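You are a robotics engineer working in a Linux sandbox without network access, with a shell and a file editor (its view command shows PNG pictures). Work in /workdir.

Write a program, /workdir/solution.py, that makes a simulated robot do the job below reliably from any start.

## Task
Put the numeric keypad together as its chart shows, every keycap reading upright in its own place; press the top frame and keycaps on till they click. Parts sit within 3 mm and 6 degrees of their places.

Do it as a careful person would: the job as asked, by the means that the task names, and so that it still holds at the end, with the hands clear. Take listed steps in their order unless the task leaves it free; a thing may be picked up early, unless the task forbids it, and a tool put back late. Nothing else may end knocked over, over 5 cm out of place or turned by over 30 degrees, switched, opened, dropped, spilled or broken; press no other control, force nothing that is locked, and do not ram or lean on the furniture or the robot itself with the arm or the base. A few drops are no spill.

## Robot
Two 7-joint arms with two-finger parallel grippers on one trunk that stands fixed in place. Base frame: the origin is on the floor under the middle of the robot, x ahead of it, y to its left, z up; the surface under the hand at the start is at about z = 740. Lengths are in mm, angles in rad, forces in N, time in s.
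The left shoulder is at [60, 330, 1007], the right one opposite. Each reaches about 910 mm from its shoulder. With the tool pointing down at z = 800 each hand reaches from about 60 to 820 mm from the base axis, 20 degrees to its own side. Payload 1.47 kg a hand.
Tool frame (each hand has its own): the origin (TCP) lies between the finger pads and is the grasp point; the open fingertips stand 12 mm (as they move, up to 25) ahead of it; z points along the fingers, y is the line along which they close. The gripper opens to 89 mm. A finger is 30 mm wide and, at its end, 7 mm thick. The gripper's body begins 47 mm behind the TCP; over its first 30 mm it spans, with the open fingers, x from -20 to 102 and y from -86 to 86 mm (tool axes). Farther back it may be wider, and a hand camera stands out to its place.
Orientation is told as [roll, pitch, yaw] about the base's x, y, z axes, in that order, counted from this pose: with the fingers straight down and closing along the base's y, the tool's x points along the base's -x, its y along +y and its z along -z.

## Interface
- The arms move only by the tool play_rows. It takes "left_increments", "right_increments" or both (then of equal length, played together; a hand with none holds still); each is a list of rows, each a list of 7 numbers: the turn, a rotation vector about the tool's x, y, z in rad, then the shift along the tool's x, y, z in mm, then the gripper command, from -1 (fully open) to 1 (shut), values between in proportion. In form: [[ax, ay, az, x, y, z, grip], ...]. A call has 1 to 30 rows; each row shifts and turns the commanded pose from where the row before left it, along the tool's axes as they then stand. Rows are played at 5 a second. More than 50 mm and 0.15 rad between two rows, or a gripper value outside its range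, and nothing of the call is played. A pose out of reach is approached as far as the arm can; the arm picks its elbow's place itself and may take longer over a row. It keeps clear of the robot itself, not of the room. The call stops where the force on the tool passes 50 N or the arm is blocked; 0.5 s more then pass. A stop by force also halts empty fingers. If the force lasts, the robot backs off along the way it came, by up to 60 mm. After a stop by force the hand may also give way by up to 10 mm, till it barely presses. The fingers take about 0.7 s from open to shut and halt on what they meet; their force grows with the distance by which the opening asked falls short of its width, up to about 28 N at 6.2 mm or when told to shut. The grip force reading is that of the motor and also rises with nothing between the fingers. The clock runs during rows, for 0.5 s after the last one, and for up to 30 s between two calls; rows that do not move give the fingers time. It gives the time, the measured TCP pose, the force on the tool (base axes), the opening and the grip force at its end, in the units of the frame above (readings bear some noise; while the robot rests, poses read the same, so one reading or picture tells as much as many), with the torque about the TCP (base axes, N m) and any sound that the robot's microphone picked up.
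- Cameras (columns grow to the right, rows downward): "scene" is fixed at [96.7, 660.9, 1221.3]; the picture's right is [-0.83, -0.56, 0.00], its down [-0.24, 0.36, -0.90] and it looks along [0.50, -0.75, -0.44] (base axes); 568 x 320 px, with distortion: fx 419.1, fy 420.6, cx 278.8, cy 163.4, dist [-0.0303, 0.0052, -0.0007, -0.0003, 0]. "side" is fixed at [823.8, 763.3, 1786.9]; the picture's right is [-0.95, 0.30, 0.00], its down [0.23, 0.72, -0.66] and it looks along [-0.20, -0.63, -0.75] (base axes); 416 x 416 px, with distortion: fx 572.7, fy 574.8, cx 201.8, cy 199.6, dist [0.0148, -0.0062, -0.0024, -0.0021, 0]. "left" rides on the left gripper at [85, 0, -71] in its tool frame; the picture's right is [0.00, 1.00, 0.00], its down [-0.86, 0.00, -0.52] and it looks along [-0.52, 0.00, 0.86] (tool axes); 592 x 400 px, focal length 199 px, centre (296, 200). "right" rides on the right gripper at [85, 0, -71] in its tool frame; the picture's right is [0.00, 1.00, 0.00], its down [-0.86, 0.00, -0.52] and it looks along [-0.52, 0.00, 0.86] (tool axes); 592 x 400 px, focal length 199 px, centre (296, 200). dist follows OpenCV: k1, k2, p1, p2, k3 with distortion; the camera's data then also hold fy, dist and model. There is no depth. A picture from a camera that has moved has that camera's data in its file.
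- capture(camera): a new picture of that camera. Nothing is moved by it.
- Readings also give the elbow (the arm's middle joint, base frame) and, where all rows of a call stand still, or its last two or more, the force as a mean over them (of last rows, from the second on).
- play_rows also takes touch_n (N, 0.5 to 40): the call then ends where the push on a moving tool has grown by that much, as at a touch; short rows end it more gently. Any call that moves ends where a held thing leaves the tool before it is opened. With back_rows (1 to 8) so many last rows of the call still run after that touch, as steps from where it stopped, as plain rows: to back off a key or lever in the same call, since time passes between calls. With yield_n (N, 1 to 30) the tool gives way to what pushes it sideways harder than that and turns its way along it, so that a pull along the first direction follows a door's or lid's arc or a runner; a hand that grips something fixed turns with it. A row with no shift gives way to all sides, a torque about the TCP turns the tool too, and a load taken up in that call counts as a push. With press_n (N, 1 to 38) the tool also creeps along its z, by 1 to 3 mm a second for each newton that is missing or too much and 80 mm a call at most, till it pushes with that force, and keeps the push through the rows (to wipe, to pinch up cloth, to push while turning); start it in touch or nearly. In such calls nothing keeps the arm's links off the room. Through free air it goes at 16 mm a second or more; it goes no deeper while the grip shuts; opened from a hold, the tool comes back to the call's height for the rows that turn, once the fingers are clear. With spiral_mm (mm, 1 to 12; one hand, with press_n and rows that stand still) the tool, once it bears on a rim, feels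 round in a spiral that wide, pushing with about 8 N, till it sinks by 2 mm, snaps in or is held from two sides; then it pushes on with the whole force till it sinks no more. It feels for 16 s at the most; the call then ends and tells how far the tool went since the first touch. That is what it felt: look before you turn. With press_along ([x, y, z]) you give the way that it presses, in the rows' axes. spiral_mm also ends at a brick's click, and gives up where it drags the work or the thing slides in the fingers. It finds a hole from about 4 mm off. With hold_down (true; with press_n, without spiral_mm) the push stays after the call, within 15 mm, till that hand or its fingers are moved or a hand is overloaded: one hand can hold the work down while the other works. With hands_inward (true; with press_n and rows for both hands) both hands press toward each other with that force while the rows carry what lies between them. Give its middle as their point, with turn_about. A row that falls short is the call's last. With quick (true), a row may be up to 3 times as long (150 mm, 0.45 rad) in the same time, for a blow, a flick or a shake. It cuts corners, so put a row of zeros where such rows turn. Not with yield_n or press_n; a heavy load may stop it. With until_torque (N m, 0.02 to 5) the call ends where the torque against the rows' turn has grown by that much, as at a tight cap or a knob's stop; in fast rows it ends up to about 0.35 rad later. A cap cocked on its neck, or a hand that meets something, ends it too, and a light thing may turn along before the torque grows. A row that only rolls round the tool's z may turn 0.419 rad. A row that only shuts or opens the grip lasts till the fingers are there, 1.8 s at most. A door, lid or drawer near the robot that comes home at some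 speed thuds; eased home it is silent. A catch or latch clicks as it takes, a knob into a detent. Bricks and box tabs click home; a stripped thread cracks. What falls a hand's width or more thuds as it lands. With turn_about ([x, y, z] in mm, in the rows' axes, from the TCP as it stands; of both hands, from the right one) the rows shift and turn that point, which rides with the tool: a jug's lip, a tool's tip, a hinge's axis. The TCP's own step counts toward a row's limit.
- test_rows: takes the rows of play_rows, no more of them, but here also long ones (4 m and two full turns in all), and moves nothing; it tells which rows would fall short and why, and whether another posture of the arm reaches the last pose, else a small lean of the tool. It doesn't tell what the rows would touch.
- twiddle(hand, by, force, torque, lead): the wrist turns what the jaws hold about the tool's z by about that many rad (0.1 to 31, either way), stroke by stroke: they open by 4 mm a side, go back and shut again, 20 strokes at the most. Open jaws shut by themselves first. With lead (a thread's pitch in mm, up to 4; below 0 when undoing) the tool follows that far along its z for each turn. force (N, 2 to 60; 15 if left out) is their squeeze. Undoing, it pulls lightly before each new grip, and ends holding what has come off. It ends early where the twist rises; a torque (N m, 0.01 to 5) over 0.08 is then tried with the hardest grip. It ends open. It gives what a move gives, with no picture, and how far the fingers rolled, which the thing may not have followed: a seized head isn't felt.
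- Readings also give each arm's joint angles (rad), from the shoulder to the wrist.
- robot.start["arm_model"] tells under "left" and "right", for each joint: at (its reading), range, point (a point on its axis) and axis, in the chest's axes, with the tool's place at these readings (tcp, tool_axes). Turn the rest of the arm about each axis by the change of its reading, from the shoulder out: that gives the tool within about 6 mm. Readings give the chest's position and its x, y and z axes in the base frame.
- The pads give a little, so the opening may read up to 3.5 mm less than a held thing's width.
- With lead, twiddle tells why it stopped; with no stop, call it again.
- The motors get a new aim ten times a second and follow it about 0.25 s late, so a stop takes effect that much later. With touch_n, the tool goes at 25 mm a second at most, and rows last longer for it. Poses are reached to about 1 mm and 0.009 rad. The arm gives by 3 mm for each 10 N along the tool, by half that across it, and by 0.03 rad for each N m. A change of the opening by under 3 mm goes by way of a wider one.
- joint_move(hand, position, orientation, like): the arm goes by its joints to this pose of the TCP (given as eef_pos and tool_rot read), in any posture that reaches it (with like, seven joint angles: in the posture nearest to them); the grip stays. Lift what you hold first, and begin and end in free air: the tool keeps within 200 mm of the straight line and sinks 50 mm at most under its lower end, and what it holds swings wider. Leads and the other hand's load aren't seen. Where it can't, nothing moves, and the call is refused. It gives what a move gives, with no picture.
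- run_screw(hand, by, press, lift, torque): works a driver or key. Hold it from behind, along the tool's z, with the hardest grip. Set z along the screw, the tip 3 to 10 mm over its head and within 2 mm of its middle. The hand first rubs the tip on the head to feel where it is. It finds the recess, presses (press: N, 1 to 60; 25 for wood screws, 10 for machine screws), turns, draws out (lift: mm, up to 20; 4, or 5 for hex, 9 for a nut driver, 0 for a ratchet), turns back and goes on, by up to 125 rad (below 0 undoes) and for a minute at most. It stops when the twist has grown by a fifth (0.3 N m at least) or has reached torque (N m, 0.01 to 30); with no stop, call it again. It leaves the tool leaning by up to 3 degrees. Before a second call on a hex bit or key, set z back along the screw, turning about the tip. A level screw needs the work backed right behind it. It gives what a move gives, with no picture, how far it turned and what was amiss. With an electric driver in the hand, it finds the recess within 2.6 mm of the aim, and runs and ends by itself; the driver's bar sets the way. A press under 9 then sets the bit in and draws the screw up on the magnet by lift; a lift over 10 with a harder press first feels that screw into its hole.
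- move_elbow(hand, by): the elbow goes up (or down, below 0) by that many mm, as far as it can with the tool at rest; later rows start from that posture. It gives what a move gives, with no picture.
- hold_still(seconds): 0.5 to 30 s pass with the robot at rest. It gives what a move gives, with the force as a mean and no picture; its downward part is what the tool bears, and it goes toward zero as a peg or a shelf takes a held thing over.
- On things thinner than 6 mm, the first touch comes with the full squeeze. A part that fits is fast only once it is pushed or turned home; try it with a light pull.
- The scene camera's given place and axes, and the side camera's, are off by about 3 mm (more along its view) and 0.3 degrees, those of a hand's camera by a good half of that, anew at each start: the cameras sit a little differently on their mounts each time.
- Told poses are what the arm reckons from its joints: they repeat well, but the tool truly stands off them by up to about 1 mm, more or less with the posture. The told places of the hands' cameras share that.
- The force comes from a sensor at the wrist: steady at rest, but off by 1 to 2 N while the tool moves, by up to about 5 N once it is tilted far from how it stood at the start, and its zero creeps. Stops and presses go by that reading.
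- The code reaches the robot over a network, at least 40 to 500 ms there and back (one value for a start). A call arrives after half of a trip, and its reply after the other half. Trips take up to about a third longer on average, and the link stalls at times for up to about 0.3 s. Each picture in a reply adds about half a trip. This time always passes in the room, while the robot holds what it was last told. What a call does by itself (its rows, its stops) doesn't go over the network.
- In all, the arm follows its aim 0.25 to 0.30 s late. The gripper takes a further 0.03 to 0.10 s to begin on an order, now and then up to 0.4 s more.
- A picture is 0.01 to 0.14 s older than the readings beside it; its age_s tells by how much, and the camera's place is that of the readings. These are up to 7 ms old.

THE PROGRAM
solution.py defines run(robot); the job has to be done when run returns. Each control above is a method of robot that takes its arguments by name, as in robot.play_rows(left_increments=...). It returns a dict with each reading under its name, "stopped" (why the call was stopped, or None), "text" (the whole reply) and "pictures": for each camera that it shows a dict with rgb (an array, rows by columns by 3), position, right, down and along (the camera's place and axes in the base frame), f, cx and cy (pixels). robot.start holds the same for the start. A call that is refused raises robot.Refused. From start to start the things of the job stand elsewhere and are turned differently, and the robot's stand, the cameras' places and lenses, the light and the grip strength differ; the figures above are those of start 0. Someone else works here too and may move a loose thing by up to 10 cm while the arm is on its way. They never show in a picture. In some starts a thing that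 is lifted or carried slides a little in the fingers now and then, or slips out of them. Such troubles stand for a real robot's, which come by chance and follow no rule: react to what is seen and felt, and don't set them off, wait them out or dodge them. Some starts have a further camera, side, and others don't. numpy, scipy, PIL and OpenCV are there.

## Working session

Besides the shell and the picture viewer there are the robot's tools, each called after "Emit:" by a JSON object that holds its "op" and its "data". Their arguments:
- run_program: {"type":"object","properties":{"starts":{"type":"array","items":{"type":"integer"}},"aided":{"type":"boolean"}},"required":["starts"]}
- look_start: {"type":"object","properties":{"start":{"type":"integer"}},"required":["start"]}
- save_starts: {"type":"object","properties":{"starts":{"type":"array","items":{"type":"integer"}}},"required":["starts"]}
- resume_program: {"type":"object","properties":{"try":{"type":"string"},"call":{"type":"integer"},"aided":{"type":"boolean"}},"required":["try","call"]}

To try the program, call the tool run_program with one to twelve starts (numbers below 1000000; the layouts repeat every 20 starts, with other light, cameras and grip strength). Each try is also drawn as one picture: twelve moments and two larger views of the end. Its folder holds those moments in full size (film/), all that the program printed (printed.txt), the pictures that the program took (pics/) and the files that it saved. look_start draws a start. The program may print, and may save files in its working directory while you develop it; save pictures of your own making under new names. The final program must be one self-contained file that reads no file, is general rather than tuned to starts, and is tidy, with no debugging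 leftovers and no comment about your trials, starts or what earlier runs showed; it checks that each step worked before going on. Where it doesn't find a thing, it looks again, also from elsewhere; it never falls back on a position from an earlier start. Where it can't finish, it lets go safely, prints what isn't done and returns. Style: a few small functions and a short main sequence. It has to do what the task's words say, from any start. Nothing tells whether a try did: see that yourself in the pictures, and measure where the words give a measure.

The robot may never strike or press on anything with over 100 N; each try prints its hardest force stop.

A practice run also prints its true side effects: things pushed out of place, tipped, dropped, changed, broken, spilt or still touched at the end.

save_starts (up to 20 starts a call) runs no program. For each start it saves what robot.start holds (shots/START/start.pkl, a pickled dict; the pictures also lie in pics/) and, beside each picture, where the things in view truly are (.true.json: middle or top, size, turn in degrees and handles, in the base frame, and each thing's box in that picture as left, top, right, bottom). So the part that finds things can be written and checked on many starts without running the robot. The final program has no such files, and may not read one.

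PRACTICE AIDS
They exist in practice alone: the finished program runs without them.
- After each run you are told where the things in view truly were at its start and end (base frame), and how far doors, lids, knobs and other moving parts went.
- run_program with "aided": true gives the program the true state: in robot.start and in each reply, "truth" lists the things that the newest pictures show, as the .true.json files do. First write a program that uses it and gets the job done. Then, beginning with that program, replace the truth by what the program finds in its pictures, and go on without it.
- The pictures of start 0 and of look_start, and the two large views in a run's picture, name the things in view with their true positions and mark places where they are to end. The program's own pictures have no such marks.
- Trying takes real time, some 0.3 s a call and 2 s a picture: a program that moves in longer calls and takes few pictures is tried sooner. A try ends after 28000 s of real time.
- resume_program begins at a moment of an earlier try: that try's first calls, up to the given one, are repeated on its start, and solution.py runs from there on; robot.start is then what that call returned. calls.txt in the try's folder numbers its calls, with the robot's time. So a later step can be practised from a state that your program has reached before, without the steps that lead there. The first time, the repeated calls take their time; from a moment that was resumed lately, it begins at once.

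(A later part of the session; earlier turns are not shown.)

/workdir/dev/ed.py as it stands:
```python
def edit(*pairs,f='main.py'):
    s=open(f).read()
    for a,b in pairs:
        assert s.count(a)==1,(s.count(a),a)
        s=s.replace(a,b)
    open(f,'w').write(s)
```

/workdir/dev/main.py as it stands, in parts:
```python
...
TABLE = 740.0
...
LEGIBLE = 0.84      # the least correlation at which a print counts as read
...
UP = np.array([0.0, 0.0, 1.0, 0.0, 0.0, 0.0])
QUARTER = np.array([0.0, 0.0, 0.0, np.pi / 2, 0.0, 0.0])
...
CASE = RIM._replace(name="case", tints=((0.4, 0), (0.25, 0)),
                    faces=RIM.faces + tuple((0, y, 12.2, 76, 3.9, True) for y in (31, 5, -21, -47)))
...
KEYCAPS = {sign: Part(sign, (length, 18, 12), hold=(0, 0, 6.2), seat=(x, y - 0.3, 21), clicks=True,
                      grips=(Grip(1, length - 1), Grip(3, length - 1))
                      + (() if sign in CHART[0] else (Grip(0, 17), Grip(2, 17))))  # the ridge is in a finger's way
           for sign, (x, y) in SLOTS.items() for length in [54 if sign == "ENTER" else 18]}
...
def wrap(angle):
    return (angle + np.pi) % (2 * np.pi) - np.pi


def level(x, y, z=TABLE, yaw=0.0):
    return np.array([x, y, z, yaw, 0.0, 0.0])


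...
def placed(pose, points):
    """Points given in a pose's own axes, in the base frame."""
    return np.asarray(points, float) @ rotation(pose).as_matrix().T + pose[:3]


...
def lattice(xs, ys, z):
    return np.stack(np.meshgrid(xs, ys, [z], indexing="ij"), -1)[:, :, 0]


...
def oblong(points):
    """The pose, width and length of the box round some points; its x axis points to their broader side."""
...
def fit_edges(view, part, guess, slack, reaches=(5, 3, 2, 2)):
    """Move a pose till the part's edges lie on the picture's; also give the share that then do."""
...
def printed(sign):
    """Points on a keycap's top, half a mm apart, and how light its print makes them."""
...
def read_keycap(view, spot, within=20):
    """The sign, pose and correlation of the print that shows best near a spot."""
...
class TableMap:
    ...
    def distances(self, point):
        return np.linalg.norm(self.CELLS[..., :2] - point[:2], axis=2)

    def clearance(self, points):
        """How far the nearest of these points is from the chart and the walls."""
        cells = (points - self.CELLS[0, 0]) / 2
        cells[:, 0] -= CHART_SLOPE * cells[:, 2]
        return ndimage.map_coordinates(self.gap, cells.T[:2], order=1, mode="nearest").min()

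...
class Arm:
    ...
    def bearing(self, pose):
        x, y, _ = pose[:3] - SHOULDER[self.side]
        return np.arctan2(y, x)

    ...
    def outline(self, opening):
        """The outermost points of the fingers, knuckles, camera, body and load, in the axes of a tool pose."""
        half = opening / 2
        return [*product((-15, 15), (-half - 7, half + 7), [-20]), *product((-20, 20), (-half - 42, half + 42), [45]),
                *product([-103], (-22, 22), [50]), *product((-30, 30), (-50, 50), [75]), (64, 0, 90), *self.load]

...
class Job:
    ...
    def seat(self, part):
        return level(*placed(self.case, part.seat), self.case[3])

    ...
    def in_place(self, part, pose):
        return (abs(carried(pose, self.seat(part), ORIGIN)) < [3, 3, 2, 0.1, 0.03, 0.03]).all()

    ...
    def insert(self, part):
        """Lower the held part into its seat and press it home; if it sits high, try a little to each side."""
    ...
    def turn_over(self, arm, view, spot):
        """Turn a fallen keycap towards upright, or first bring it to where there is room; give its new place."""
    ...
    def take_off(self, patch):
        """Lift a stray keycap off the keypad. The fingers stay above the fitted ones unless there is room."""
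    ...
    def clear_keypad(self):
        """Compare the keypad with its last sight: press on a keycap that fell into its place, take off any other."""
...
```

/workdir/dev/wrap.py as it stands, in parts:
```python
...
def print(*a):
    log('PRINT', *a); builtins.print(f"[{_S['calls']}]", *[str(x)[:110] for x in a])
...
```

```bash
cd /workdir/dev; sed -n 520,1100p main.py
```

```text
    def go(self, goal, step=40.0):
        trouble = self.move(goal, step)
        if trouble:
            raise Setback(trouble)

    def unflip(self):
        """Go back to the usual posture if the wrist or the shoulder has flipped over."""
        joints = self.read("joint angles")
        if abs(self.aim[4]) < 0.3 and (joints[5] < 0 or abs(joints[[0, 2]]).max() > 2):
            home = level(520, 270 * self.outward, 1020, np.pi)
            self.withdraw(home)
            self.move(np.r_[home[:3], self.aim[3:]])
            self.reply = self.robot.joint_move(hand=self.side, position=home[:3].tolist(),
                                               orientation=[0, 0, np.pi], like=[0, 0, 0, 2, 0, 1.2, 0])
            self.aim = home

    def travel(self, goal, table):
        """Go to a pose, by way of the table's middle as far as the hand needs that to turn."""
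        start, goal = self.aim, self.wound(goal)
        routes, outline = [], self.outline(self.read("opening"))
        for pull in (0, 0.2, 0.4, 0.6, 0.8):
            detour = [np.r_[end[:2] + pull * ([480, 200 * self.outward] - end[:2]), end[2:]] for end in (start, goal)]
            stops = [start, *detour, goal] if pull else [start, goal]
            poses = np.vstack([np.linspace(here, there, 20) for here, there in zip(stops, stops[1:])])
            gap = min(table.clearance(placed(pose, outline)) for pose in poses)
            routes.append((stops[1:], min(gap, 20) - 5 * pull))
        for stop in best(routes)[0]:
            self.go(stop)

    def lower(self, goal, force):
        """Go down to a pose, slowly at the end, or till a touch; give how far above the pose that was."""
        goal = np.r_[goal[:3], self.aim[3] + wrap(goal[3] - self.aim[3]), goal[4:]]
        for height, step in ((min(self.aim[2] - goal[2], 20), 4), (10, 4), (0, 1.2)):
            if self.move(goal + height * UP, step, touch_n=force):
                break
        return self.aim[2] - goal[2]

    def press(self, force):
        """Push straight down, giving way sideways. A stop by touch ends the push without dragging the keypad."""
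        self.stay(10, press_n=force, yield_n=2)
        self.aim = self.pose()
        self.move(self.aim - 4 * UP, 0.6, touch_n=2)

    def rise(self):
        """Lift the fingertips, and what they hold, clear of all that lies on the table."""
        self.move(np.r_[self.aim[:2], max(self.aim[2] + 5, TABLE + CARRY + 34), self.aim[3:]], 12)

    def jaws(self, opening):
        self.grip = float(np.clip(1 - 2 * opening / 89, -1, 1))
        self.stay()
        return self.read("opening")

    def holds(self):
        return self.part is not None and self.read("opening") > 8

    def take(self, part, pose):
        """Shut the jaws on a part, which centres it between them."""
        self.part, self.held = part, carried(pose, self.aim, ORIGIN)
        self.held[1] -= placed(self.held, part.hold)[1]
        self.load = placed(self.held, corners((*part.size[:2], 9)))
        self.jaws(0)
        if not self.holds():
            raise Setback(f"the fingers missed {part.name}")

    def part_pose(self):
        return carried(self.held, ORIGIN, self.aim)

    def tool_for(self, pose):
        """The tool's pose that brings the held part to a pose."""
        return carried(ORIGIN, self.held, pose)

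    def let_go(self, by):
        self.jaws(self.read("opening") + by)
        self.part, self.load = None, []
        self.rise()

    def withdraw(self, towards):
        self.move(np.r_[self.aim[:2] + 0.3 * (towards - self.aim)[:2], max(self.aim[2], 920), self.aim[3:]])

    def park(self):
        rest = self.wound(level(540, 390 * self.outward, 1000, self.outward * np.pi / 2))
        if np.linalg.norm(rest - self.aim) > 10:
            self.withdraw(rest)
            self.move(rest)

    def look(self):
        """Take a picture at rest. Its camera's place is steadier than the tool's reading, so it corrects `aim`."""
        self.stay()
        picture = self.robot.capture(camera=self.side)["pictures"][self.side]
        self.camera_offsets.append(camera_axes(picture) @ (self.read("eef_pos") - picture["position"]))
        offset = np.median(self.camera_offsets, 0) @ camera_axes(picture)
        self.aim = np.r_[picture["position"] + offset, self.pose()[3:]]
        return View(picture, self.mount, self.aim, self.read("opening"))


# ---------------------------------------------------------------- the job

class Job:
    def __init__(self, robot):
        self.left, self.right = Arm(robot, "left"), Arm(robot, "right")
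        self.setbacks = (Setback, robot.Refused)
        self.table, self.case, self.done, self.surveys, self.visits = None, None, [], 0, []
        self.untouched = None   # the cells of the map with things that no hand has been at
        self.last_sight = None  # the keypad as it looked when nothing lay on it
        self.clearings = 0      # how often it has been compared with that sight

    def use(self, arm):
        (self.left if arm is self.right else self.right).park()
        arm.unflip()
        return arm

    def seat(self, part):
        return level(*placed(self.case, part.seat), self.case[3])

    def fitted_keycaps(self):
        return [part for part in self.done if part.name in KEYCAPS]

    def missing(self):
        return [part for part in (BOARD, FRAME, *KEYCAPS.values()) if part not in self.done]

    def undone(self):
        return [part.name for part in self.missing()] + ["a loose keycap"] * ("pop" in self.right.sounds)

    def uppermost(self):
        """What shows of the keypad so far."""
        if FRAME not in self.done:
            return FILLED_CASE if BOARD in self.done else CASE
        windows = [WINDOWS[part.name] for part in self.missing()]
        return FRAME._replace(name="keypad", faces=(FRAME.faces[0], RIDGE, *windows))

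    def without_keypad(self, view):
        view = deepcopy(view)
        view.hide(placed(self.case, corners((104, 164, 26))))
        return view

    def raised_points(self):
        """Points, 1 mm apart, on the frame's ridge and on the fitted keycaps."""
        boxes = [(*RIDGE[:2], *RIDGE[3:5])] + [(*part.seat[:2], *part.size[:2]) for part in self.fitted_keycaps()]
        grids = [lattice(x + np.arange(1, width) - width / 2, y + np.arange(1, length) - length / 2, 0)
                 for x, y, width, length in boxes]
        return placed(self.case, np.vstack([grid.reshape(-1, 3) for grid in grids]))

    # Looking

    def survey(self, keypad_view=None):
        """Map the table anew, each time from other places. With a view of the keypad, the map leaves that out."""
        x, views = (580, 640, 500)[self.surveys % 3], []
        self.surveys += 1
        for arm, y, lean in ((self.left, 230, 0), (self.right, -420, -0.3), (self.right, -300, 0), (self.right, -60, 0)):
            self.use(arm).go(arm.wound(np.array([x, y, 1000, arm.outward * np.pi / 2, lean, 0])))
            views.append(arm.look())
        self.table = TableMap([self.without_keypad(view) for view in (*views, keypad_view)] if keypad_view else views)

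    def look_at(self, arm, spot, ahead, yaw=None, higher=0):
        """Take a close picture with the spot so far behind the fingers, turned as near to `yaw` as is easy."""
        wish, options = arm.aim[3] if yaw is None else yaw, []
        for turn, lean, short in product(np.radians(np.arange(0, 360, 15)), [0] if arm.part else [0, 0.5], (0, 25, 50)):
            tool = np.r_[spot[:2], TABLE + CARRY + 35 + higher + 20 * lean, wish + turn, lean, 0]
            tool[:2] += (ahead - 70 * lean) * np.array([np.cos(tool[3]), np.sin(tool[3])])
            tool[:2] -= short * np.array([np.cos(arm.bearing(spot)), np.sin(arm.bearing(spot))])
            out_of_view = max(0, -98 - rotation(tool).inv().apply(spot[:3] - tool[:3])[0])
            cost = arm.strain(tool, self.table) + abs(arm.wound(tool)[3] - wish) + 16 * lean + short / 8
            options.append((tool, -cost - out_of_view))
        tool, merit = best(options)
        if merit == -np.inf:
            raise Setback("no room to look at a part")
        if not arm.part and abs(arm.read("opening") - 27) > 8:
            arm.jaws(27)
        self.use(arm).travel(tool, self.table)
        view = arm.look()
        if arm.part:
            view.hide(placed(arm.aim, arm.load))
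        return view

    def find_keypad(self):
        """Find the keypad, and from three sides of it learn how the right camera sits on its mount."""
        part = self.uppermost()
        guess = self.table.rough_pose(part, part.seat[2])
        views = [self.look_at(self.right, guess, 45, self.right.bearing(guess) + twist) for twist in (5.3, 3.14, 1.0)]
        poses, scores = zip(*(locate_part(view, part, either_way(guess)) for view in views))
        mount, case, misfit = solve_mount(views, poses, part.seat[2])
        if min(scores) < 0.4 or misfit > 0.5:
            raise Setback(f"the views of the {part.name} disagree")
        self.right.mount, self.case = mount, case

    def keypad_by_prints(self, view):
        """The case's pose from the prints of the fitted keycaps, or None if too few of them show."""
        fits = [(part.seat, *fit_print(view, part.name, self.seat(part))) for part in self.fitted_keycaps()]
        pairs = np.array([(seat, pose[:3]) for seat, pose, score in fits if score > 0.88])
        if len(pairs) < 4:
            return None

        def errors(by):
            return np.r_[(placed(self.case + level(*by[:2], 0, by[2]), pairs[:, 0]) - pairs[:, 1]).ravel(), 60 * by[2]]
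        x, y, turn = least_squares(errors, np.zeros(3)).x
        return self.case + level(x, y, 0, turn)

    def keypad_by_edges(self, view):
        """The case's pose from the edges of what is uppermost in it, or None if they do not show."""
        part, view = self.uppermost(), deepcopy(view)
        for keycap in self.fitted_keycaps():
            view.hide(placed(self.seat(keycap), corners(keycap.size)))
        pose, _ = locate_part(view, part, [self.seat(part)])
        pose, score = fit_edges(view, part, level(*pose[:2], TABLE + part.seat[2], pose[3]), (3, 3, 0.5, 0.03, 1e-3, 1e-3))
        return level(*pose[:2], TABLE, pose[3]) if score > 0.5 else None

    def keypad_in(self, view):
        case = self.keypad_by_prints(view)
        return self.keypad_by_edges(view) if case is None else case

    def measure_keypad(self, view):
        """Follow a small shift of the keypad in a close picture, or else in a second one from straight above it."""
        case = self.keypad_in(view)
        self.case = self.keypad_in(self.look_at(self.right, self.case, 90)) if case is None else case
        if self.case is None:
            raise Setback("the keypad is not where it was")

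    def find_plate(self, part, guess):
        """Measure the pose of the board or the frame from close by."""
        view = self.look_at(self.right, guess, 45)
        pose, score = locate_part(view, part, either_way(guess))
        if score < 0.8 or abs(pose[2] - TABLE) > 3:
            pose, score = best([(pose, score), locate_part(view, part, propped(guess))])
        if score < 0.55:
            raise Setback(f"the {part.name} is not where it seemed to be")
        return pose

    def plate_in_place(self, part):
        """Whether the board's stems, or the frame's windows, show where they belong."""
        view = self.look_at(self.right, self.case, 50)
        pose, score = fit_edges(view, part._replace(faces=part.faces[1:]), self.seat(part), (5, 5, 5, 0.1, 0.1, 0.1))
        return score > 0.6 and self.in_place(part, pose)

    def in_place(self, part, pose):
        return (abs(carried(pose, self.seat(part), ORIGIN)) < [3, 3, 2, 0.1, 0.03, 0.03]).all()

    def inspect(self):
        """Check that each fitted keycap reads upright in its place, and remember how the keypad looks."""
        view = self.look_at(self.right, self.case, 50, higher=45)
        self.measure_keypad(view)
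        fits = [(part, *fit_print(view, part.name, self.seat(part))) for part in self.fitted_keycaps()]
        gone = [part for part, pose, score in fits if score < 0.8 or not self.in_place(part, pose)]
        self.done = [part for part in self.done if part not in gone]
        if gone:
            raise Setback("a keycap has left its place")
        self.last_sight, self.clearings = (view, self.case, self.fitted_keycaps()), 0
        return view

    # Handling

    def choose_grip(self, arm, part, pose, grips, obstacles=NOTHING, to_seat=False):
        """The easiest of these grips that there is room for, or None."""
        options, neighbours = [], self.raised_points()
        for grip in grips:
            tool, opening = grasp_pose(part, pose, grip), grip.width + 10
            crowded = crowding(tool, opening, obstacles)
            cost = arm.strain(tool, self.table, opening) + arm.strain(tool + CARRY * UP, self.table, opening) / 4
            cost += 10 * grip.lean + abs(grip.shift) / 3 + 4 * bool(grip.quarters % 1) + opening / 10
            cost += 0.3 * abs(arm.wound(tool)[3] - arm.aim[3]) + (crowded / 4 if crowded < 50 else np.inf)
            if to_seat:
                end = grasp_pose(part, self.seat(part), grip)
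                cost += arm.strain(end, self.table, opening) + 0.5 * abs(arm.wound(end)[3] - arm.wound(tool)[3])
                cost += crowding(end, opening, neighbours) / 30
            options.append((grip, -cost))
        grip, merit = best(options)
        return grip if merit > -np.inf else None

    def pick(self, arm, part, pose, grip, slack=2):
        """Take a part and lift it. The fingers may come to rest so many mm higher than planned."""
        if grip is None:
            raise Setback(f"no room to take {part.name}")
        tool = grasp_pose(part, pose, grip)
        arm.jaws(grip.width + 8 + slack)
        self.use(arm).travel(tool + CARRY * UP, self.table)
        if arm.lower(tool, 4) > slack:
            raise Setback(f"the fingers met something beside {part.name}")
        arm.take(part, pose)
        opening = arm.read("opening")
        arm.go(arm.aim + CARRY * UP, 12)
        return opening

    def put_away(self, arm):
        """Put the held part on a free spot from which the right hand can fit it; give its new pose."""
        pose = arm.part_pose()
        spot = self.table.claim_spot(np.hypot(*arm.part.size[:2]) / 2, pose, {arm.side, "right"})
        twist = np.pi + np.copysign(np.pi / 4, arm.aim[3] - arm.bearing(arm.aim) - np.pi)  # leaves every grip open
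        goal = level(*spot, pose[3] - arm.aim[3] + arm.bearing(spot) + twist)
        arm.travel(arm.tool_for(goal) + CARRY * UP, self.table)
        arm.lower(arm.tool_for(goal) - 8 * UP, 3)
        arm.let_go(10)
        arm.go(level(*arm.aim[:4]))
        return goal

    def hover(self, part):
        """Bring the held part over its seat, and measure the keypad and how the part sits in the hand."""
        arm = self.right
        if part.faces:
            self.measure_keypad(self.look_at(arm, self.case, 90, arm.wound(arm.tool_for(self.seat(part)))[3]))
        arm.travel(arm.tool_for(self.seat(part) + (CARRY - part.seat[2]) * UP), self.table)
        view, pose = arm.look(), arm.part_pose()
        if part.faces:
            seen, score = fit_edges(view, part, pose, (3, 3, 2, 0.05, 0.05, 0.05), (9, 6, 4, 2, 2))
            if score < 0.45 or abs(seen[4:]).max() > 0.15:
                raise Setback(f"the {part.name} has slid in the fingers")
        else:
            along = np.r_[np.cos(arm.aim[3]), np.sin(arm.aim[3]), 0, 0, 0, 0]
            seen, score = best([fit_print(view, part.name, pose + shift * along) for shift in (-1.5, 0, 1.5)])
            seen = np.r_[seen[:2], pose[2:]] if score > 0.55 and np.linalg.norm((seen - pose)[:2]) < 3 else pose
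        arm.held = carried(seen, arm.aim, ORIGIN)
        if not part.faces:
            view.hide(placed(seen, corners(part.size)))
            self.measure_keypad(view)

    def insert(self, part):
        """Lower the held part into its seat and press it home; if it sits high, try a little to each side."""
        arm, tool = self.right, self.right.tool_for(self.seat(part))
        arm.travel(np.r_[tool[:2], arm.aim[2], tool[3:]], self.table)
        earlier = len(arm.sounds)
        for shift in (0, 1.3, -1.3):
            if arm.lower(np.r_[placed(tool, [shift, 0, -8]), tool[3:]], 4) - 8 < 3.2:
                for force in (11, 18, 28) if part.clicks else (6,):
                    arm.press(force)
                    if "snap" in arm.sounds[earlier:] or not part.clicks:
                        return
            if not arm.holds():
                break
            arm.go(arm.aim + 6 * UP, 4)
        raise Setback(f"{part.name} did not go home")

    def fit(self, part, pose, grip):
        """Take a part to its seat and leave it there."""
        opening = self.pick(self.right, part, pose, grip)
        self.hover(part)
        if abs(opening - grip.width) > 3 or abs(self.right.read("opening") - opening) > 0.7:
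            raise Setback(f"{part.name} sits badly in the fingers")
        self.insert(part)
        self.right.let_go(8 if part.faces else 3.3)

    def push(self, part):
        """Press a part that sits in its place with the shut fingers."""
        arm, seat = self.right, self.seat(part)
        grip = self.choose_grip(arm, part, seat, [Grip(quarters, 0) for quarters in range(4)])
        if grip is None:
            raise Setback(f"no room to press {part.name}")
        tool = grasp_pose(part._replace(hold=(*part.hold[:2], part.size[2])), seat, grip)
        arm.jaws(0)
        self.use(arm).travel(tool + 16 * UP, self.table)
        if abs(arm.lower(tool - 5 * UP, 4) - 5) > 3.2:
            raise Setback(f"{part.name} does not sit in its place")
        arm.press(22)
        arm.rise()

    # The steps

    def fit_plate(self, part):
        """Put the board or the frame in its place, unless it has fallen there, and see that it lies there."""
        arm, guess = self.right, self.table.rough_pose(part)
        if np.linalg.norm((guess - self.case)[:2]) > 25 or not self.plate_in_place(part):
            pose = self.find_plate(part, guess)
            if self.choose_grip(arm, part, pose, part.grips, to_seat=True) is None:
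                self.pick(arm, part, pose, self.choose_grip(arm, part, pose, rough_grips(part)))
                pose = self.find_plate(part, self.put_away(arm))
            self.fit(part, pose, self.choose_grip(arm, part, pose, part.grips, to_seat=True))
        elif part.clicks:
            self.push(part)
        if not self.plate_in_place(part):
            raise Setback(f"the {part.name} does not lie in its place")
        self.done.append(part)

    def fit_keycap(self, part, pose, grip):
        self.fit(part, pose, grip)
        self.done.append(part)
        self.inspect()

    def press_again(self):
        """Press all keycaps on again if one was heard to come loose."""
        heard = self.right.sounds
        if "pop" in heard:
            for part in self.fitted_keycaps():
                self.push(part)
            self.inspect()
        self.right.sounds = self.right.sounds[len(heard):]

    def turn_over(self, arm, view, spot):
        """Turn a fallen keycap towards upright, or first bring it to where there is room; give its new place."""
        own = [patch for patch in patches(*self.without_keypad(view).things_near(spot, 10), 3)
               if np.linalg.norm((patch - spot)[:, :2], axis=1).min() < 5]
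        if not own:
            return None
        pose, width, length = oblong(max(own, key=len))
        if width > 26:  # it touches something, so its own outline does not show
            pose, width, length = level(*spot), 20, 20
        part = Part("a fallen keycap", (width, length, 18), hold=(0, 0, 6.2))
        grid, things = view.things_near(spot, 10)
        beside = (abs((grid - pose[:3]) @ rotation(pose).as_matrix()) > np.array(part.size) / 2 + 2).any(2)
        obstacles = grid[things & beside]
        grip = self.choose_grip(arm, part, pose, [Grip(0, length, -20, 3.5, -0.35)], obstacles)
        self.pick(arm, part, pose, grip or self.choose_grip(arm, part, pose, rough_grips(part), obstacles))
        if grip:  # its broader side, which faces the hand, is to be its foot
            arm.held = carried(np.r_[6, 0, 9, 0, -1.25, 0], ORIGIN, arm.held)
        return self.put_away(arm)

    def arm_for(self, spot):
        right, left = (np.linalg.norm((spot - SHOULDER[side])[:2]) for side in ("right", "left"))
        return self.right if right < max(712, left) else self.left

    def handle_spot(self, spot):
        """Read what lies at a spot and fit it, or else make it easier to fit and give its new place."""
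        arm = self.arm_for(spot)
        self.visits.append(spot)
        view = self.look_at(arm, spot, 72)
        sign, pose, score = read_keycap(view, spot)
        part = KEYCAPS[sign]
        if score < LEGIBLE or part in self.done:
            return None if self.untouched[self.table.distances(spot) < 3].any() else self.turn_over(arm, view, spot)
        self.untouched &= self.table.distances(pose) > 35
        view.hide(placed(pose, corners(part.size)))
        grid, things = view.things_near(pose, 6)
        grip = self.choose_grip(arm, part, pose, part.grips, grid[things], True) if arm is self.right else None
        if grip:
            return self.fit_keycap(part, pose, grip)
        self.pick(arm, part, pose, self.choose_grip(arm, part, pose, rough_grips(part), grid[things]))
        return self.put_away(arm)

    def fit_keycaps(self):
        """Work through the small things on the map from right to left; places tried before come later."""
        def rank(spot):
            tries = sum(np.linalg.norm(spot - visit) < 15 for visit in self.visits)
            return spot[1] + 200 * tries + 300 * (self.arm_for(spot) is self.left)
        if self.untouched is None:
            self.untouched = self.table.busy & (self.table.distances(self.case) > 130)
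        spots, moved = sorted(self.table.small_things(), key=rank), []
        for _ in range(40):
            queue = spots if spots and len(moved) < len(self.missing()) else moved
            place = self.handle_spot(queue.pop(0)) if queue else None
            moved += [] if place is None else [place[:3]]

    def take_off(self, patch):
        """Lift a stray keycap off the keypad. The fingers stay above the fitted ones unless there is room."""
        arm, (pose, _, length) = self.right, oblong(patch)
        part = Part("a stray keycap", (18, 54 if length > 42 else 18, 12), hold=(0, 0, 1))
        for height, obstacles in ((22.5, self.raised_points()), (33, NOTHING)):
            pose[2] = TABLE + height
            grip = self.choose_grip(arm, part, pose, rough_grips(part, ()), obstacles)
            if grip:
                break
        self.pick(arm, part, pose, grip, slack=8.5)
        self.put_away(arm)

    def empty_slot(self, part):
        """Pull out what has sunk into a keycap's place, with the jaws narrow enough to pass its neighbours."""
        arm, seat, grips = self.right, self.seat(part), [grip._replace(width=grip.width - 9) for grip in part.grips]
        self.pick(arm, part, seat, self.choose_grip(arm, part, seat, grips, to_seat=True), slack=4)
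        self.put_away(arm)

    def clear_keypad(self):
        """Compare the keypad with its last sight: press on a keycap that fell into its place, take off any other."""
        arm, (before, case, fitted) = self.use(self.right), self.last_sight
        arm.jaws(27)
        arm.travel(carried(before.tool, case, self.case), self.table)
        view = arm.look()
        self.measure_keypad(view)
        for part in self.missing():
            sign, pose, score = read_keycap(view, self.seat(part), 3)
            sunk = [score > LEGIBLE and self.in_place(part, pose + turn * QUARTER) for turn in range(4)]
            if sunk[0] and sign == part.name:
                self.push(part)
                self.done.append(part)
            elif any(sunk):
                return self.empty_slot(part)
        for part in set(self.fitted_keycaps()) - set(fitted):
            view.hide(placed(self.seat(part), corners(part.size)))
        strays = [patch for patch in changes((before, case), (view, self.case)) if len(patch) < 2500]
        self.clearings += 1
        if strays and self.clearings <= 5:
            self.take_off(max(strays, key=len))

    def attempt(self, step):
        """Run a step; after a setback, put down what a hand still holds and lift the hands."""
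        try:
            step()
        except self.setbacks as setback:
            print("setback:", setback)
            for arm in (self.left, self.right):
                self.free_hand(arm)

    def free_hand(self, arm):
        with suppress(*self.setbacks):
            if arm.holds():
                arm.rise()
                self.put_away(arm)
        if arm.holds():
            arm.lower(arm.aim - (CARRY + 15) * UP, 3)
        if arm.part or arm.aim[2] < TABLE + CARRY + 30:
            arm.let_go(4)

    def work(self):
        """Look over the table and do all that is left to do."""
        if self.case is None or FRAME not in self.done:
            self.survey()
        if self.case is None:
            self.find_keypad()
        for part in (BOARD, FRAME):
            if part not in self.done:
                self.fit_plate(part)
        if self.last_sight:
            self.clear_keypad()
        self.survey(self.inspect())
        self.fit_keycaps()
        self.press_again()


def run(robot):
    job, progress = Job(robot), []
    while job.undone() and progress.count(len(job.done)) < PATIENCE:
        progress.append(len(job.done))
        job.attempt(job.work)
    job.right.park()
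    job.left.park()
    print("not done: " + ", ".join(job.undone()) if job.undone() else "the keypad is together")
```

```bash
cd /workdir/dev; cat wrap.py; echo ------; cat ed.py; echo -----; cat lg.sh; echo ----; cat st.py; ls ../runs | tail -20
```

```text
# ======== debug wrapper (development only)
import pickle, time, builtins
np.set_printoptions(precision=2, suppress=True, linewidth=200)
_log = open('log.txt', 'w')
_S = dict(n=0, truth={}, clock=0, calls=0)
_NAMES = dict(zip([*'0123456789+=', 'ENTER'], [n + ' keycap' for n in 'zero one two three four five six seven eight nine plus equals enter'.split()]))
def log(*a):
    builtins.print(f"[{_S['calls']} {_S['clock']:.0f}s]", *a, file=_log, flush=True)
def print(*a):
    log('PRINT', *a); builtins.print(f"[{_S['calls']}]", *[str(x)[:110] for x in a])
def _p(p): return 'None' if p is None else f"({p[0]:.1f},{p[1]:.1f},{p[2]:.1f}|" + ','.join(f'{np.degrees(wrap(a)):.1f}' for a in p[3:]) + ')'
def _t(name):
    t = _S['truth'].get(_NAMES.get(name, 'keypad case' if 'case' in name else name))
    return f" TRUE {t['centre']} {t['yaw']} tilt {t['tilt']}" if t else ''
def _hook(owner, name, after):
    f = owner[name] if isinstance(owner, dict) else getattr(owner, name)
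    def g(*a, **k):
        r = f(*a, **k); after(r, *a, **k); return r
    owner.__setitem__(name, g) if isinstance(owner, dict) else setattr(owner, name, g)
def _play(r, arm, rows, **k):
    o = arm.reply; _S['clock'] = o['clock']; _S['calls'] += 1
    for t in o.get('truth') or []:
        old = _S['truth'].get(t['name']); _S['truth'][t['name']] = t
        if old and np.linalg.norm(np.subtract(old['centre'], t['centre'])) > 3 and (arm.read('grip_force') < 3 or np.linalg.norm(arm.pose()[:3] - t['centre']) > 100):
            log('MOVED', t['name'], old['centre'], old['yaw'], '->', t['centre'], t['yaw'], t['tilt'], 'hand', _p(arm.pose()))
    extra = {k: v for k, v in o.items() if not k.startswith(('left', 'right', 'chest', 'text', 'truth', 'pictures', 'clock', 'stop')) and v}
    if r and 'as was asked' not in r or extra or k.get('press_n', 0) > 1 or np.linalg.norm(arm.read('ft_force')) > 7: log('  call', arm.side, k, _p(arm.pose()), 'F', arm.read('ft_force'), arm.read('torque')[:2], 'op', arm.read('opening'), arm.read('grip_force'), 'touch' if r and 'as was asked' in r else r, extra or '')
    if arm.read('elbow')[2] < 1040 or not 100 < abs(arm.read('elbow')[1]) < 450: log('  elbow', arm.side, _p(arm.pose()), arm.read('elbow'), arm.read('joint angles'))
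_hook(Arm, 'play', _play)
_te = Arm.tuck_elbow
def _tuck(arm):
    o = arm.reply; _te(arm)
    if arm.reply is not o: _S['calls'] += 1; _S['tucks'] = _S.get('tucks', 0) + 1
Arm.tuck_elbow = _tuck
def _look(v, arm):
    _S['n'] += 1; _S['calls'] += 1; v.n = _S['n']
    P = {k: x for k, x in v.picture.items() if k != 'rgb'}
    pickle.dump(dict(picture=P, mount=arm.mount, opening=arm.read('opening'), tool=arm.aim, truth=dict(_S['truth']), side=arm.side), open(f'v{v.n:03}.pkl', 'wb'))
    cv2.imwrite(f'v{v.n:03}.png', v.picture['rgb'][..., ::-1])
_hook(Arm, 'look', _look)
G = globals()
_fits = []
def _rec(*a): _fits.append(a); pickle.dump(_fits, open('fits.pkl', 'wb'))
_hook(G, 'locate_part', lambda r, v, part, g: sys._getframe(2).f_code.co_name not in ('rough_pose', '<listcomp>', 'keypad_by_edges') and log('locate', v.n, part.name, len(g), _p(g[0]), '->', _p(r[0]), f'{r[1]:.2f}', _t(part.name)))
_hook(G, 'read_keycap', lambda r, v, s, *a: (not a or r[2] > .76) and (_rec('read', v.n, *r), log('read', v.n, s[:3], '->', r[0], _p(r[1]), f'{r[2]:.3f}', _t(r[0]))))
_hook(G, 'solve_mount', lambda r, *a: log('mount', r[0][:3], r[0][3:] * 1000, _p(r[1]), f'{r[2]:.2f}'))
import sys
def _from(n): return sys._getframe(3).f_code.co_name not in n
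_prints = []
_hook(G, 'fit_print', lambda r, v, s, g, *a: _prints.append((s, r[1], np.linalg.norm((r[0] - g)[:2]))))
_hook(Job, 'hover', lambda r, j, part: log('  held', _S['n'], part.name, _p(j.right.held), '' if part.faces else f'{max(p[1] for p in _prints[-3:]):.2f}', 'op', j.right.read('opening'), 'case', _p(j.case)))
_hook(Job, 'inspect', lambda v, j: log('  inplace', v.n, len(j.fitted_keycaps()), ' '.join(f'{s}:{c:.2f}/{d:.1f}' for s, c, d in _prints[len(_prints) - len(j.fitted_keycaps()):] if (c < 0.9 or d > 1.6 if KEYCAPS[s] in j.done else c > 0.65))))
_hook(G, 'fit_edges', lambda r, v, part, g, *a: _from(('locate_part', '<listcomp>')) and (_rec('edges', v.n, part.name, *r, g), (r[1] < .7 or part.name != 'keypad') and log('  edges', v.n, part.name, _p(r[0]), 'off', (r[0] - g)[:3], np.degrees((r[0] - g)[3:]), f'{r[1]:.2f}')))
_hook(Job, 'pick', lambda r, j, arm, part, *a, **k: log('picked', arm.side, part.name, np.array(a[1]), 'tool', _p(arm.aim), 'op', arm.read('opening'), arm.read('grip_force'), _t(part.name)))
_hook(Arm, 'lower', lambda r, arm, *a: not _from(('insert',)) and log('insert', arm.part.name, f'h={r - 8:.1f}', 'op', arm.read('opening'), 'seat', _p(_S['job'].seat(arm.part)), _t(arm.part.name)))
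_hook(Job, 'keypad_in', lambda r, j, v: r is None and log('NOKEYPAD', v.n))
_hook(Job, 'push', lambda r, j, part: log('pushed', part.name, _t(part.name)))
_hook(G, 'oblong', lambda r, p: log('oblong', _S['n'], _p(r[0]), r[1:]))
_hook(Job, 'put_away', lambda r, j, arm: log('set_down', arm.side, _p(r), arm.read('joint angles')))
_uf = Arm.unflip
def _unflip(arm):
    o = arm.reply; q = arm.read('joint angles'); _uf(arm)
    if arm.reply is not o: _S['calls'] += 1; log('UNFLIP', q, arm.read('joint angles'), arm.reply['stopped'])
Arm.unflip = _unflip
def _survey(r, j, *a, **k):
    T = j.table; im = np.uint8(np.clip(np.dstack([T.tall * .3 + ~T.seen * .3, T.tints[..., 1] + T.busy * .15, T.tints[..., 0]]) * 400, 0, 255))
    sp = T.small_things()
    for s in sp: cv2.circle(im, (int((s[1] + 860) / 2), int((s[0] - 200) / 2)), 12, (255, 255, 255))
    cv2.imwrite(f'map{j.surveys}.png', im[::-1, ::-1]); log('survey', j.surveys, len(sp))
_hook(Job, 'survey', _survey)
_hook(Job, '__init__', lambda r, j, *a: _S.update(job=j))
_run = run
def run(robot):
    t0 = time.time(); c0 = time.process_time()
    try: _run(robot)
    except Exception:
        import traceback; log(traceback.format_exc()); raise
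    log('real', time.time() - t0, 'cpu', time.process_time() - c0, 'pics', _S['n'], 'tucks', _S.get('tucks'), 'camoff', np.median(_S['job'].right.camera_offsets, 0))
------
def edit(*pairs,f='main.py'):
    s=open(f).read()
    for a,b in pairs:
        assert s.count(a)==1,(s.count(a),a)
        s=s.replace(a,b)
    open(f,'w').write(s)
-----
#!/bin/bash
sed -e 's/TRUE/T/; s/ tilt 0//; s/\.0\b//g; s/  */ /g; s/; the commanded pose is now the measured one//' /workdir/runs/$1/log.txt | cut -c1-${2:-180}
----
import sys,glob,re,collections,numpy as np
C=collections.Counter(); H=[]; R=[]; held=[]
for d in sorted(glob.glob(f'/workdir/runs/{sys.argv[1]}*')):
    L=open(d+'/log.txt').read().split('\n'); tag=d.split('_')[-1]
    def show(l): print(tag,re.sub(r'\.0\b','',re.sub(' +',' ',l))[:150])
    for l in L:
        m=re.search(r"\{'(press_n|touch_n)': (\d+).*'heard': '(.*)'",l)
        if m: C[m.groups()]+=1
        elif 'heard' in l: show(l)
        m=re.search(r'insert (.*) h=(\S+)',l)
        if m:
            H.append(float(m[2]))
            if H[-1]>2.4: show(l)
        m=re.search(r' read .* (0\.\d\d\d)',l)
        if m:
            R.append(float(m[1]))
            if .78<R[-1]<.92: show(l)
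        m=re.search(r' (locate|edges) .*?[\)\]] ([01]\.\d\d)( |$)',l)
        if m and float(m[2])<.62: show(l)
        m=re.search(r' F \[(.*?)\]',l)
        if m:
            F=np.array(m[1].split(),float)
            if np.hypot(*F[:2])>7 or F[2]>30: show(l)
        if ' elbow ' in l: C['elbow',tag]+=1
        if ' mount ' in l and float(l.split()[-1])>.3: show(l)
        if ' real ' in l: C['cpu',tag]=int(float(l.split()[5]))
print(dict(C)); print('h',np.percentile(H,[0,10,50,90,100]),'read',np.percentile(R,[0,10,50,90]))
019_start15
019_start18
019_start8
020_start15
021_start15
022_start13
022_start15
022_start18
022_start2
022_start5
022_start7
023_start7
024_start100
024_start103
024_start104
024_start106
024_start109
024_start111
024_start114
024_start117
```

```bash
cd /workdir/dev; cp main.py main_v5.py; cat drops.py; cat > /tmp/e1.py <<'EOF'
import sys; sys.path.insert(0,'/workdir/dev')
from ed import edit
edit(
('''LEGIBLE = 0.84      # the least correlation at which a print counts as read
''', ''),
('''def patches(grid, mask, least):''', '''def legible(sign, score):
    """Whether a print counts as read. The long one matches less closely, but hardly by chance."""
    return score > (0.7 if sign == "ENTER" else 0.84)


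def patches(grid, mask, least):'''),
('''if score < 0.8 or not self.in_place(part, pose)]''', '''if score < 0.72 or not self.in_place(part, pose)]'''),
('''        if score < LEGIBLE or part in self.done:
            return None if self.untouched[self.table.distances(spot) < 3].any() else self.turn_over(arm, view, spot)''',
'''        if not legible(sign, score) or part in self.done:
            foreign = self.untouched[self.table.distances(spot) < 11].any()
            return None if foreign else self.turn_over(arm, view, spot)'''),
('''            sunk = [score > LEGIBLE and self.in_place''', '''            sunk = [legible(sign, score) and self.in_place'''),
('''    def take_off(self, patch):
        """Lift a stray keycap off the keypad. The fingers stay above the fitted ones unless there is room."""
        arm, (pose, _, length) = self.right, oblong(patch)
''','''    def take_off(self, view, patch):
        """Lift a stray keycap off the keypad. The fingers stay above the fitted ones unless there is room."""
        arm, (pose, _, length) = self.right, oblong(patch)
        sign, read, score = read_keycap(view, pose + 28 * UP, 12)
        if legible(sign, score) and KEYCAPS[sign] not in self.done:
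            pose, length = read + QUARTER, KEYCAPS[sign].size[0]
'''),
('''        self.clearings += 1
        if strays and self.clearings <= 5:
            self.take_off(max(strays, key=len))''','''        if strays:
            self.take_off(view, max(strays, key=len))'''),
('''        if self.last_sight:
            self.clear_keypad()''','''        if self.last_sight and self.clearings < 6:
            self.clearings += 1
            self.clear_keypad()'''),
)
EOF
python3 /tmp/e1.py; grep -n "LEGIBLE\|clearings" main.py; python3 -m pyflakes main.py; awk 'length>120' main.py
```

```text
# ---- emulated drops (development only)
_rng = np.random.default_rng(); _hover = Job.hover; _dropped = []
def _drop(j, part):
    arm = j.right
    if _dropped.count(part.name) < (_PLATE_DROPS if part.faces else 1) and (part.faces or _rng.random() < _P_DROP):
        _dropped.append(part.name)
        r = _rng.choice([.25, 1]) if part.faces else 1
        at = level(*placed(j.case, [_rng.uniform(-50, 50) * r, _rng.uniform(-80, 80) * r, CARRY]), j.case[3] + _rng.uniform(-.5, .5) * r)
        if not part.faces and _rng.random() < _P_WRONG:
            at = j.seat(j.missing()[_rng.integers(len(j.missing()))]); at[2] = TABLE + CARRY
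        if arm.strain(arm.tool_for(at), j.table) < 8:
            arm.travel(arm.tool_for(at), j.table); arm.jaws(arm.read('opening') + 12); arm.stay(2); arm.jaws(0)
            log('DROPPED', part.name, _t(part.name))
            raise Setback('emulated')
    _hover(j, part)
Job.hover = _drop
_print = print
def print(*a):
    log('PRINT', *a)
    if a[0] != 'setback:': builtins.print(*a)
629:        self.clearings = 0      # how often it has been compared with that sight
770:        self.last_sight, self.clearings = (view, self.case, self.fitted_keycaps()), 0
1033:        if self.last_sight and self.clearings < 6:
1034:            self.clearings += 1
            match = cv2.matchTemplate(patch if sign == "ENTER" else patch[32:-32], printed(sign)[1], cv2.TM_CCOEFF_NORMED)
        margins = [(645 - stretch) / 15, (stretch - 170) / 50, (table.clearance(placed(pose, self.outline(opening))) - 3) / 22,
        for arm, y, lean in ((self.left, 230, 0), (self.right, -420, -0.3), (self.right, -300, 0), (self.right, -60, 0)):
        pose, score = fit_edges(view, part, level(*pose[:2], TABLE + part.seat[2], pose[3]), (3, 3, 0.5, 0.03, 1e-3, 1e-3))
python3.13: No module named pyflakes
```

```bash
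cd /workdir/dev; cat > /tmp/e2.py <<'EOF'
import sys; sys.path.insert(0,'/workdir/dev')
from ed import edit
edit(
('''    grid = lattice(np.arange(-52, 53), np.arange(-82, 83), 31)
''','''    grid = lattice(np.arange(-62, 63), np.arange(-92, 93), 31)
'''),
('''    return patches(placed(after[1], grid), ndimage.grey_closing(ndimage.grey_opening(changed, 2), 5), 8)
''','''    found = patches(grid, ndimage.grey_closing(ndimage.grey_opening(changed, 2), 5), 8)
    return [placed(after[1], patch) for patch in found if (2 * abs(patch.mean(0)[:2]) < CASE.size[:2]).all()]
'''),
('''            match = cv2.matchTemplate(patch if sign == "ENTER" else patch[32:-32], printed(sign)[1], cv2.TM_CCOEFF_NORMED)
            _, score, _, (column, row) = cv2.minMaxLoc(match)
''','''            field = patch if sign == "ENTER" else patch[32:-32]
            _, score, _, (column, row) = cv2.minMaxLoc(cv2.matchTemplate(field, printed(sign)[1], cv2.TM_CCOEFF_NORMED))
'''),
('''        margins = [(645 - stretch) / 15, (stretch - 170) / 50, (table.clearance(placed(pose, self.outline(opening))) - 3) / 22,
                   (abs(wrap(pose[3] - self.bearing(pose))) - 0.17) / 0.4]
''','''        room, twist = table.clearance(placed(pose, self.outline(opening))), abs(wrap(pose[3] - self.bearing(pose)))
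        margins = [(645 - stretch) / 15, (stretch - 170) / 50, (room - 3) / 22, (twist - 0.17) / 0.4]
'''),
('''        x, views = (580, 640, 500)[self.surveys % 3], []
        self.surveys += 1
        for arm, y, lean in ((self.left, 230, 0), (self.right, -420, -0.3), (self.right, -300, 0), (self.right, -60, 0)):
''','''        x, left, right, views = (580, 640, 500)[self.surveys % 3], self.left, self.right, []
        self.surveys += 1
        for arm, y, lean in ((left, 230, 0), (right, -420, -0.3), (right, -300, 0), (right, -60, 0)):
'''),
('''        pose, score = fit_edges(view, part, level(*pose[:2], TABLE + part.seat[2], pose[3]), (3, 3, 0.5, 0.03, 1e-3, 1e-3))
''','''        flat = level(*pose[:2], TABLE + part.seat[2], pose[3])
        pose, score = fit_edges(view, part, flat, (3, 3, 0.5, 0.03, 1e-3, 1e-3))
'''),
)
EOF
python3 /tmp/e2.py; awk 'length>120' main.py; python3 - <<'EOF'
import ast,re
src=open('/workdir/dev/main.py').read()
t=ast.parse(src)
names=set()
for n in ast.walk(t):
    if isinstance(n,(ast.FunctionDef,ast.ClassDef)): names.add(n.name)
    if isinstance(n,ast.Name) and isinstance(n.ctx,ast.Store): names.add(n.id)
    if isinstance(n,ast.Attribute) and isinstance(n.ctx,ast.Store): names.add(n.attr)
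    if isinstance(n,ast.alias): names.add(n.asname or n.name)
    if isinstance(n,ast.arg): names.add(n.arg)
print([x for x in names if len(re.findall(r'\b'+x+r'\b',src))<2])
# per-function unused locals
for f in ast.walk(t):
    if isinstance(f,ast.FunctionDef):
        st={n.id for n in ast.walk(f) if isinstance(n,ast.Name) and isinstance(n.ctx,ast.Store)}|{a.arg for a in f.args.args}
        ld={n.id for n in ast.walk(f) if isinstance(n,ast.Name) and isinstance(n.ctx,ast.Load)}
        if st-ld-{'_','self'}: print(f.name,st-ld)
EOF
cat main.py wrap.py > ../solution.py
```

```text
['run']
```

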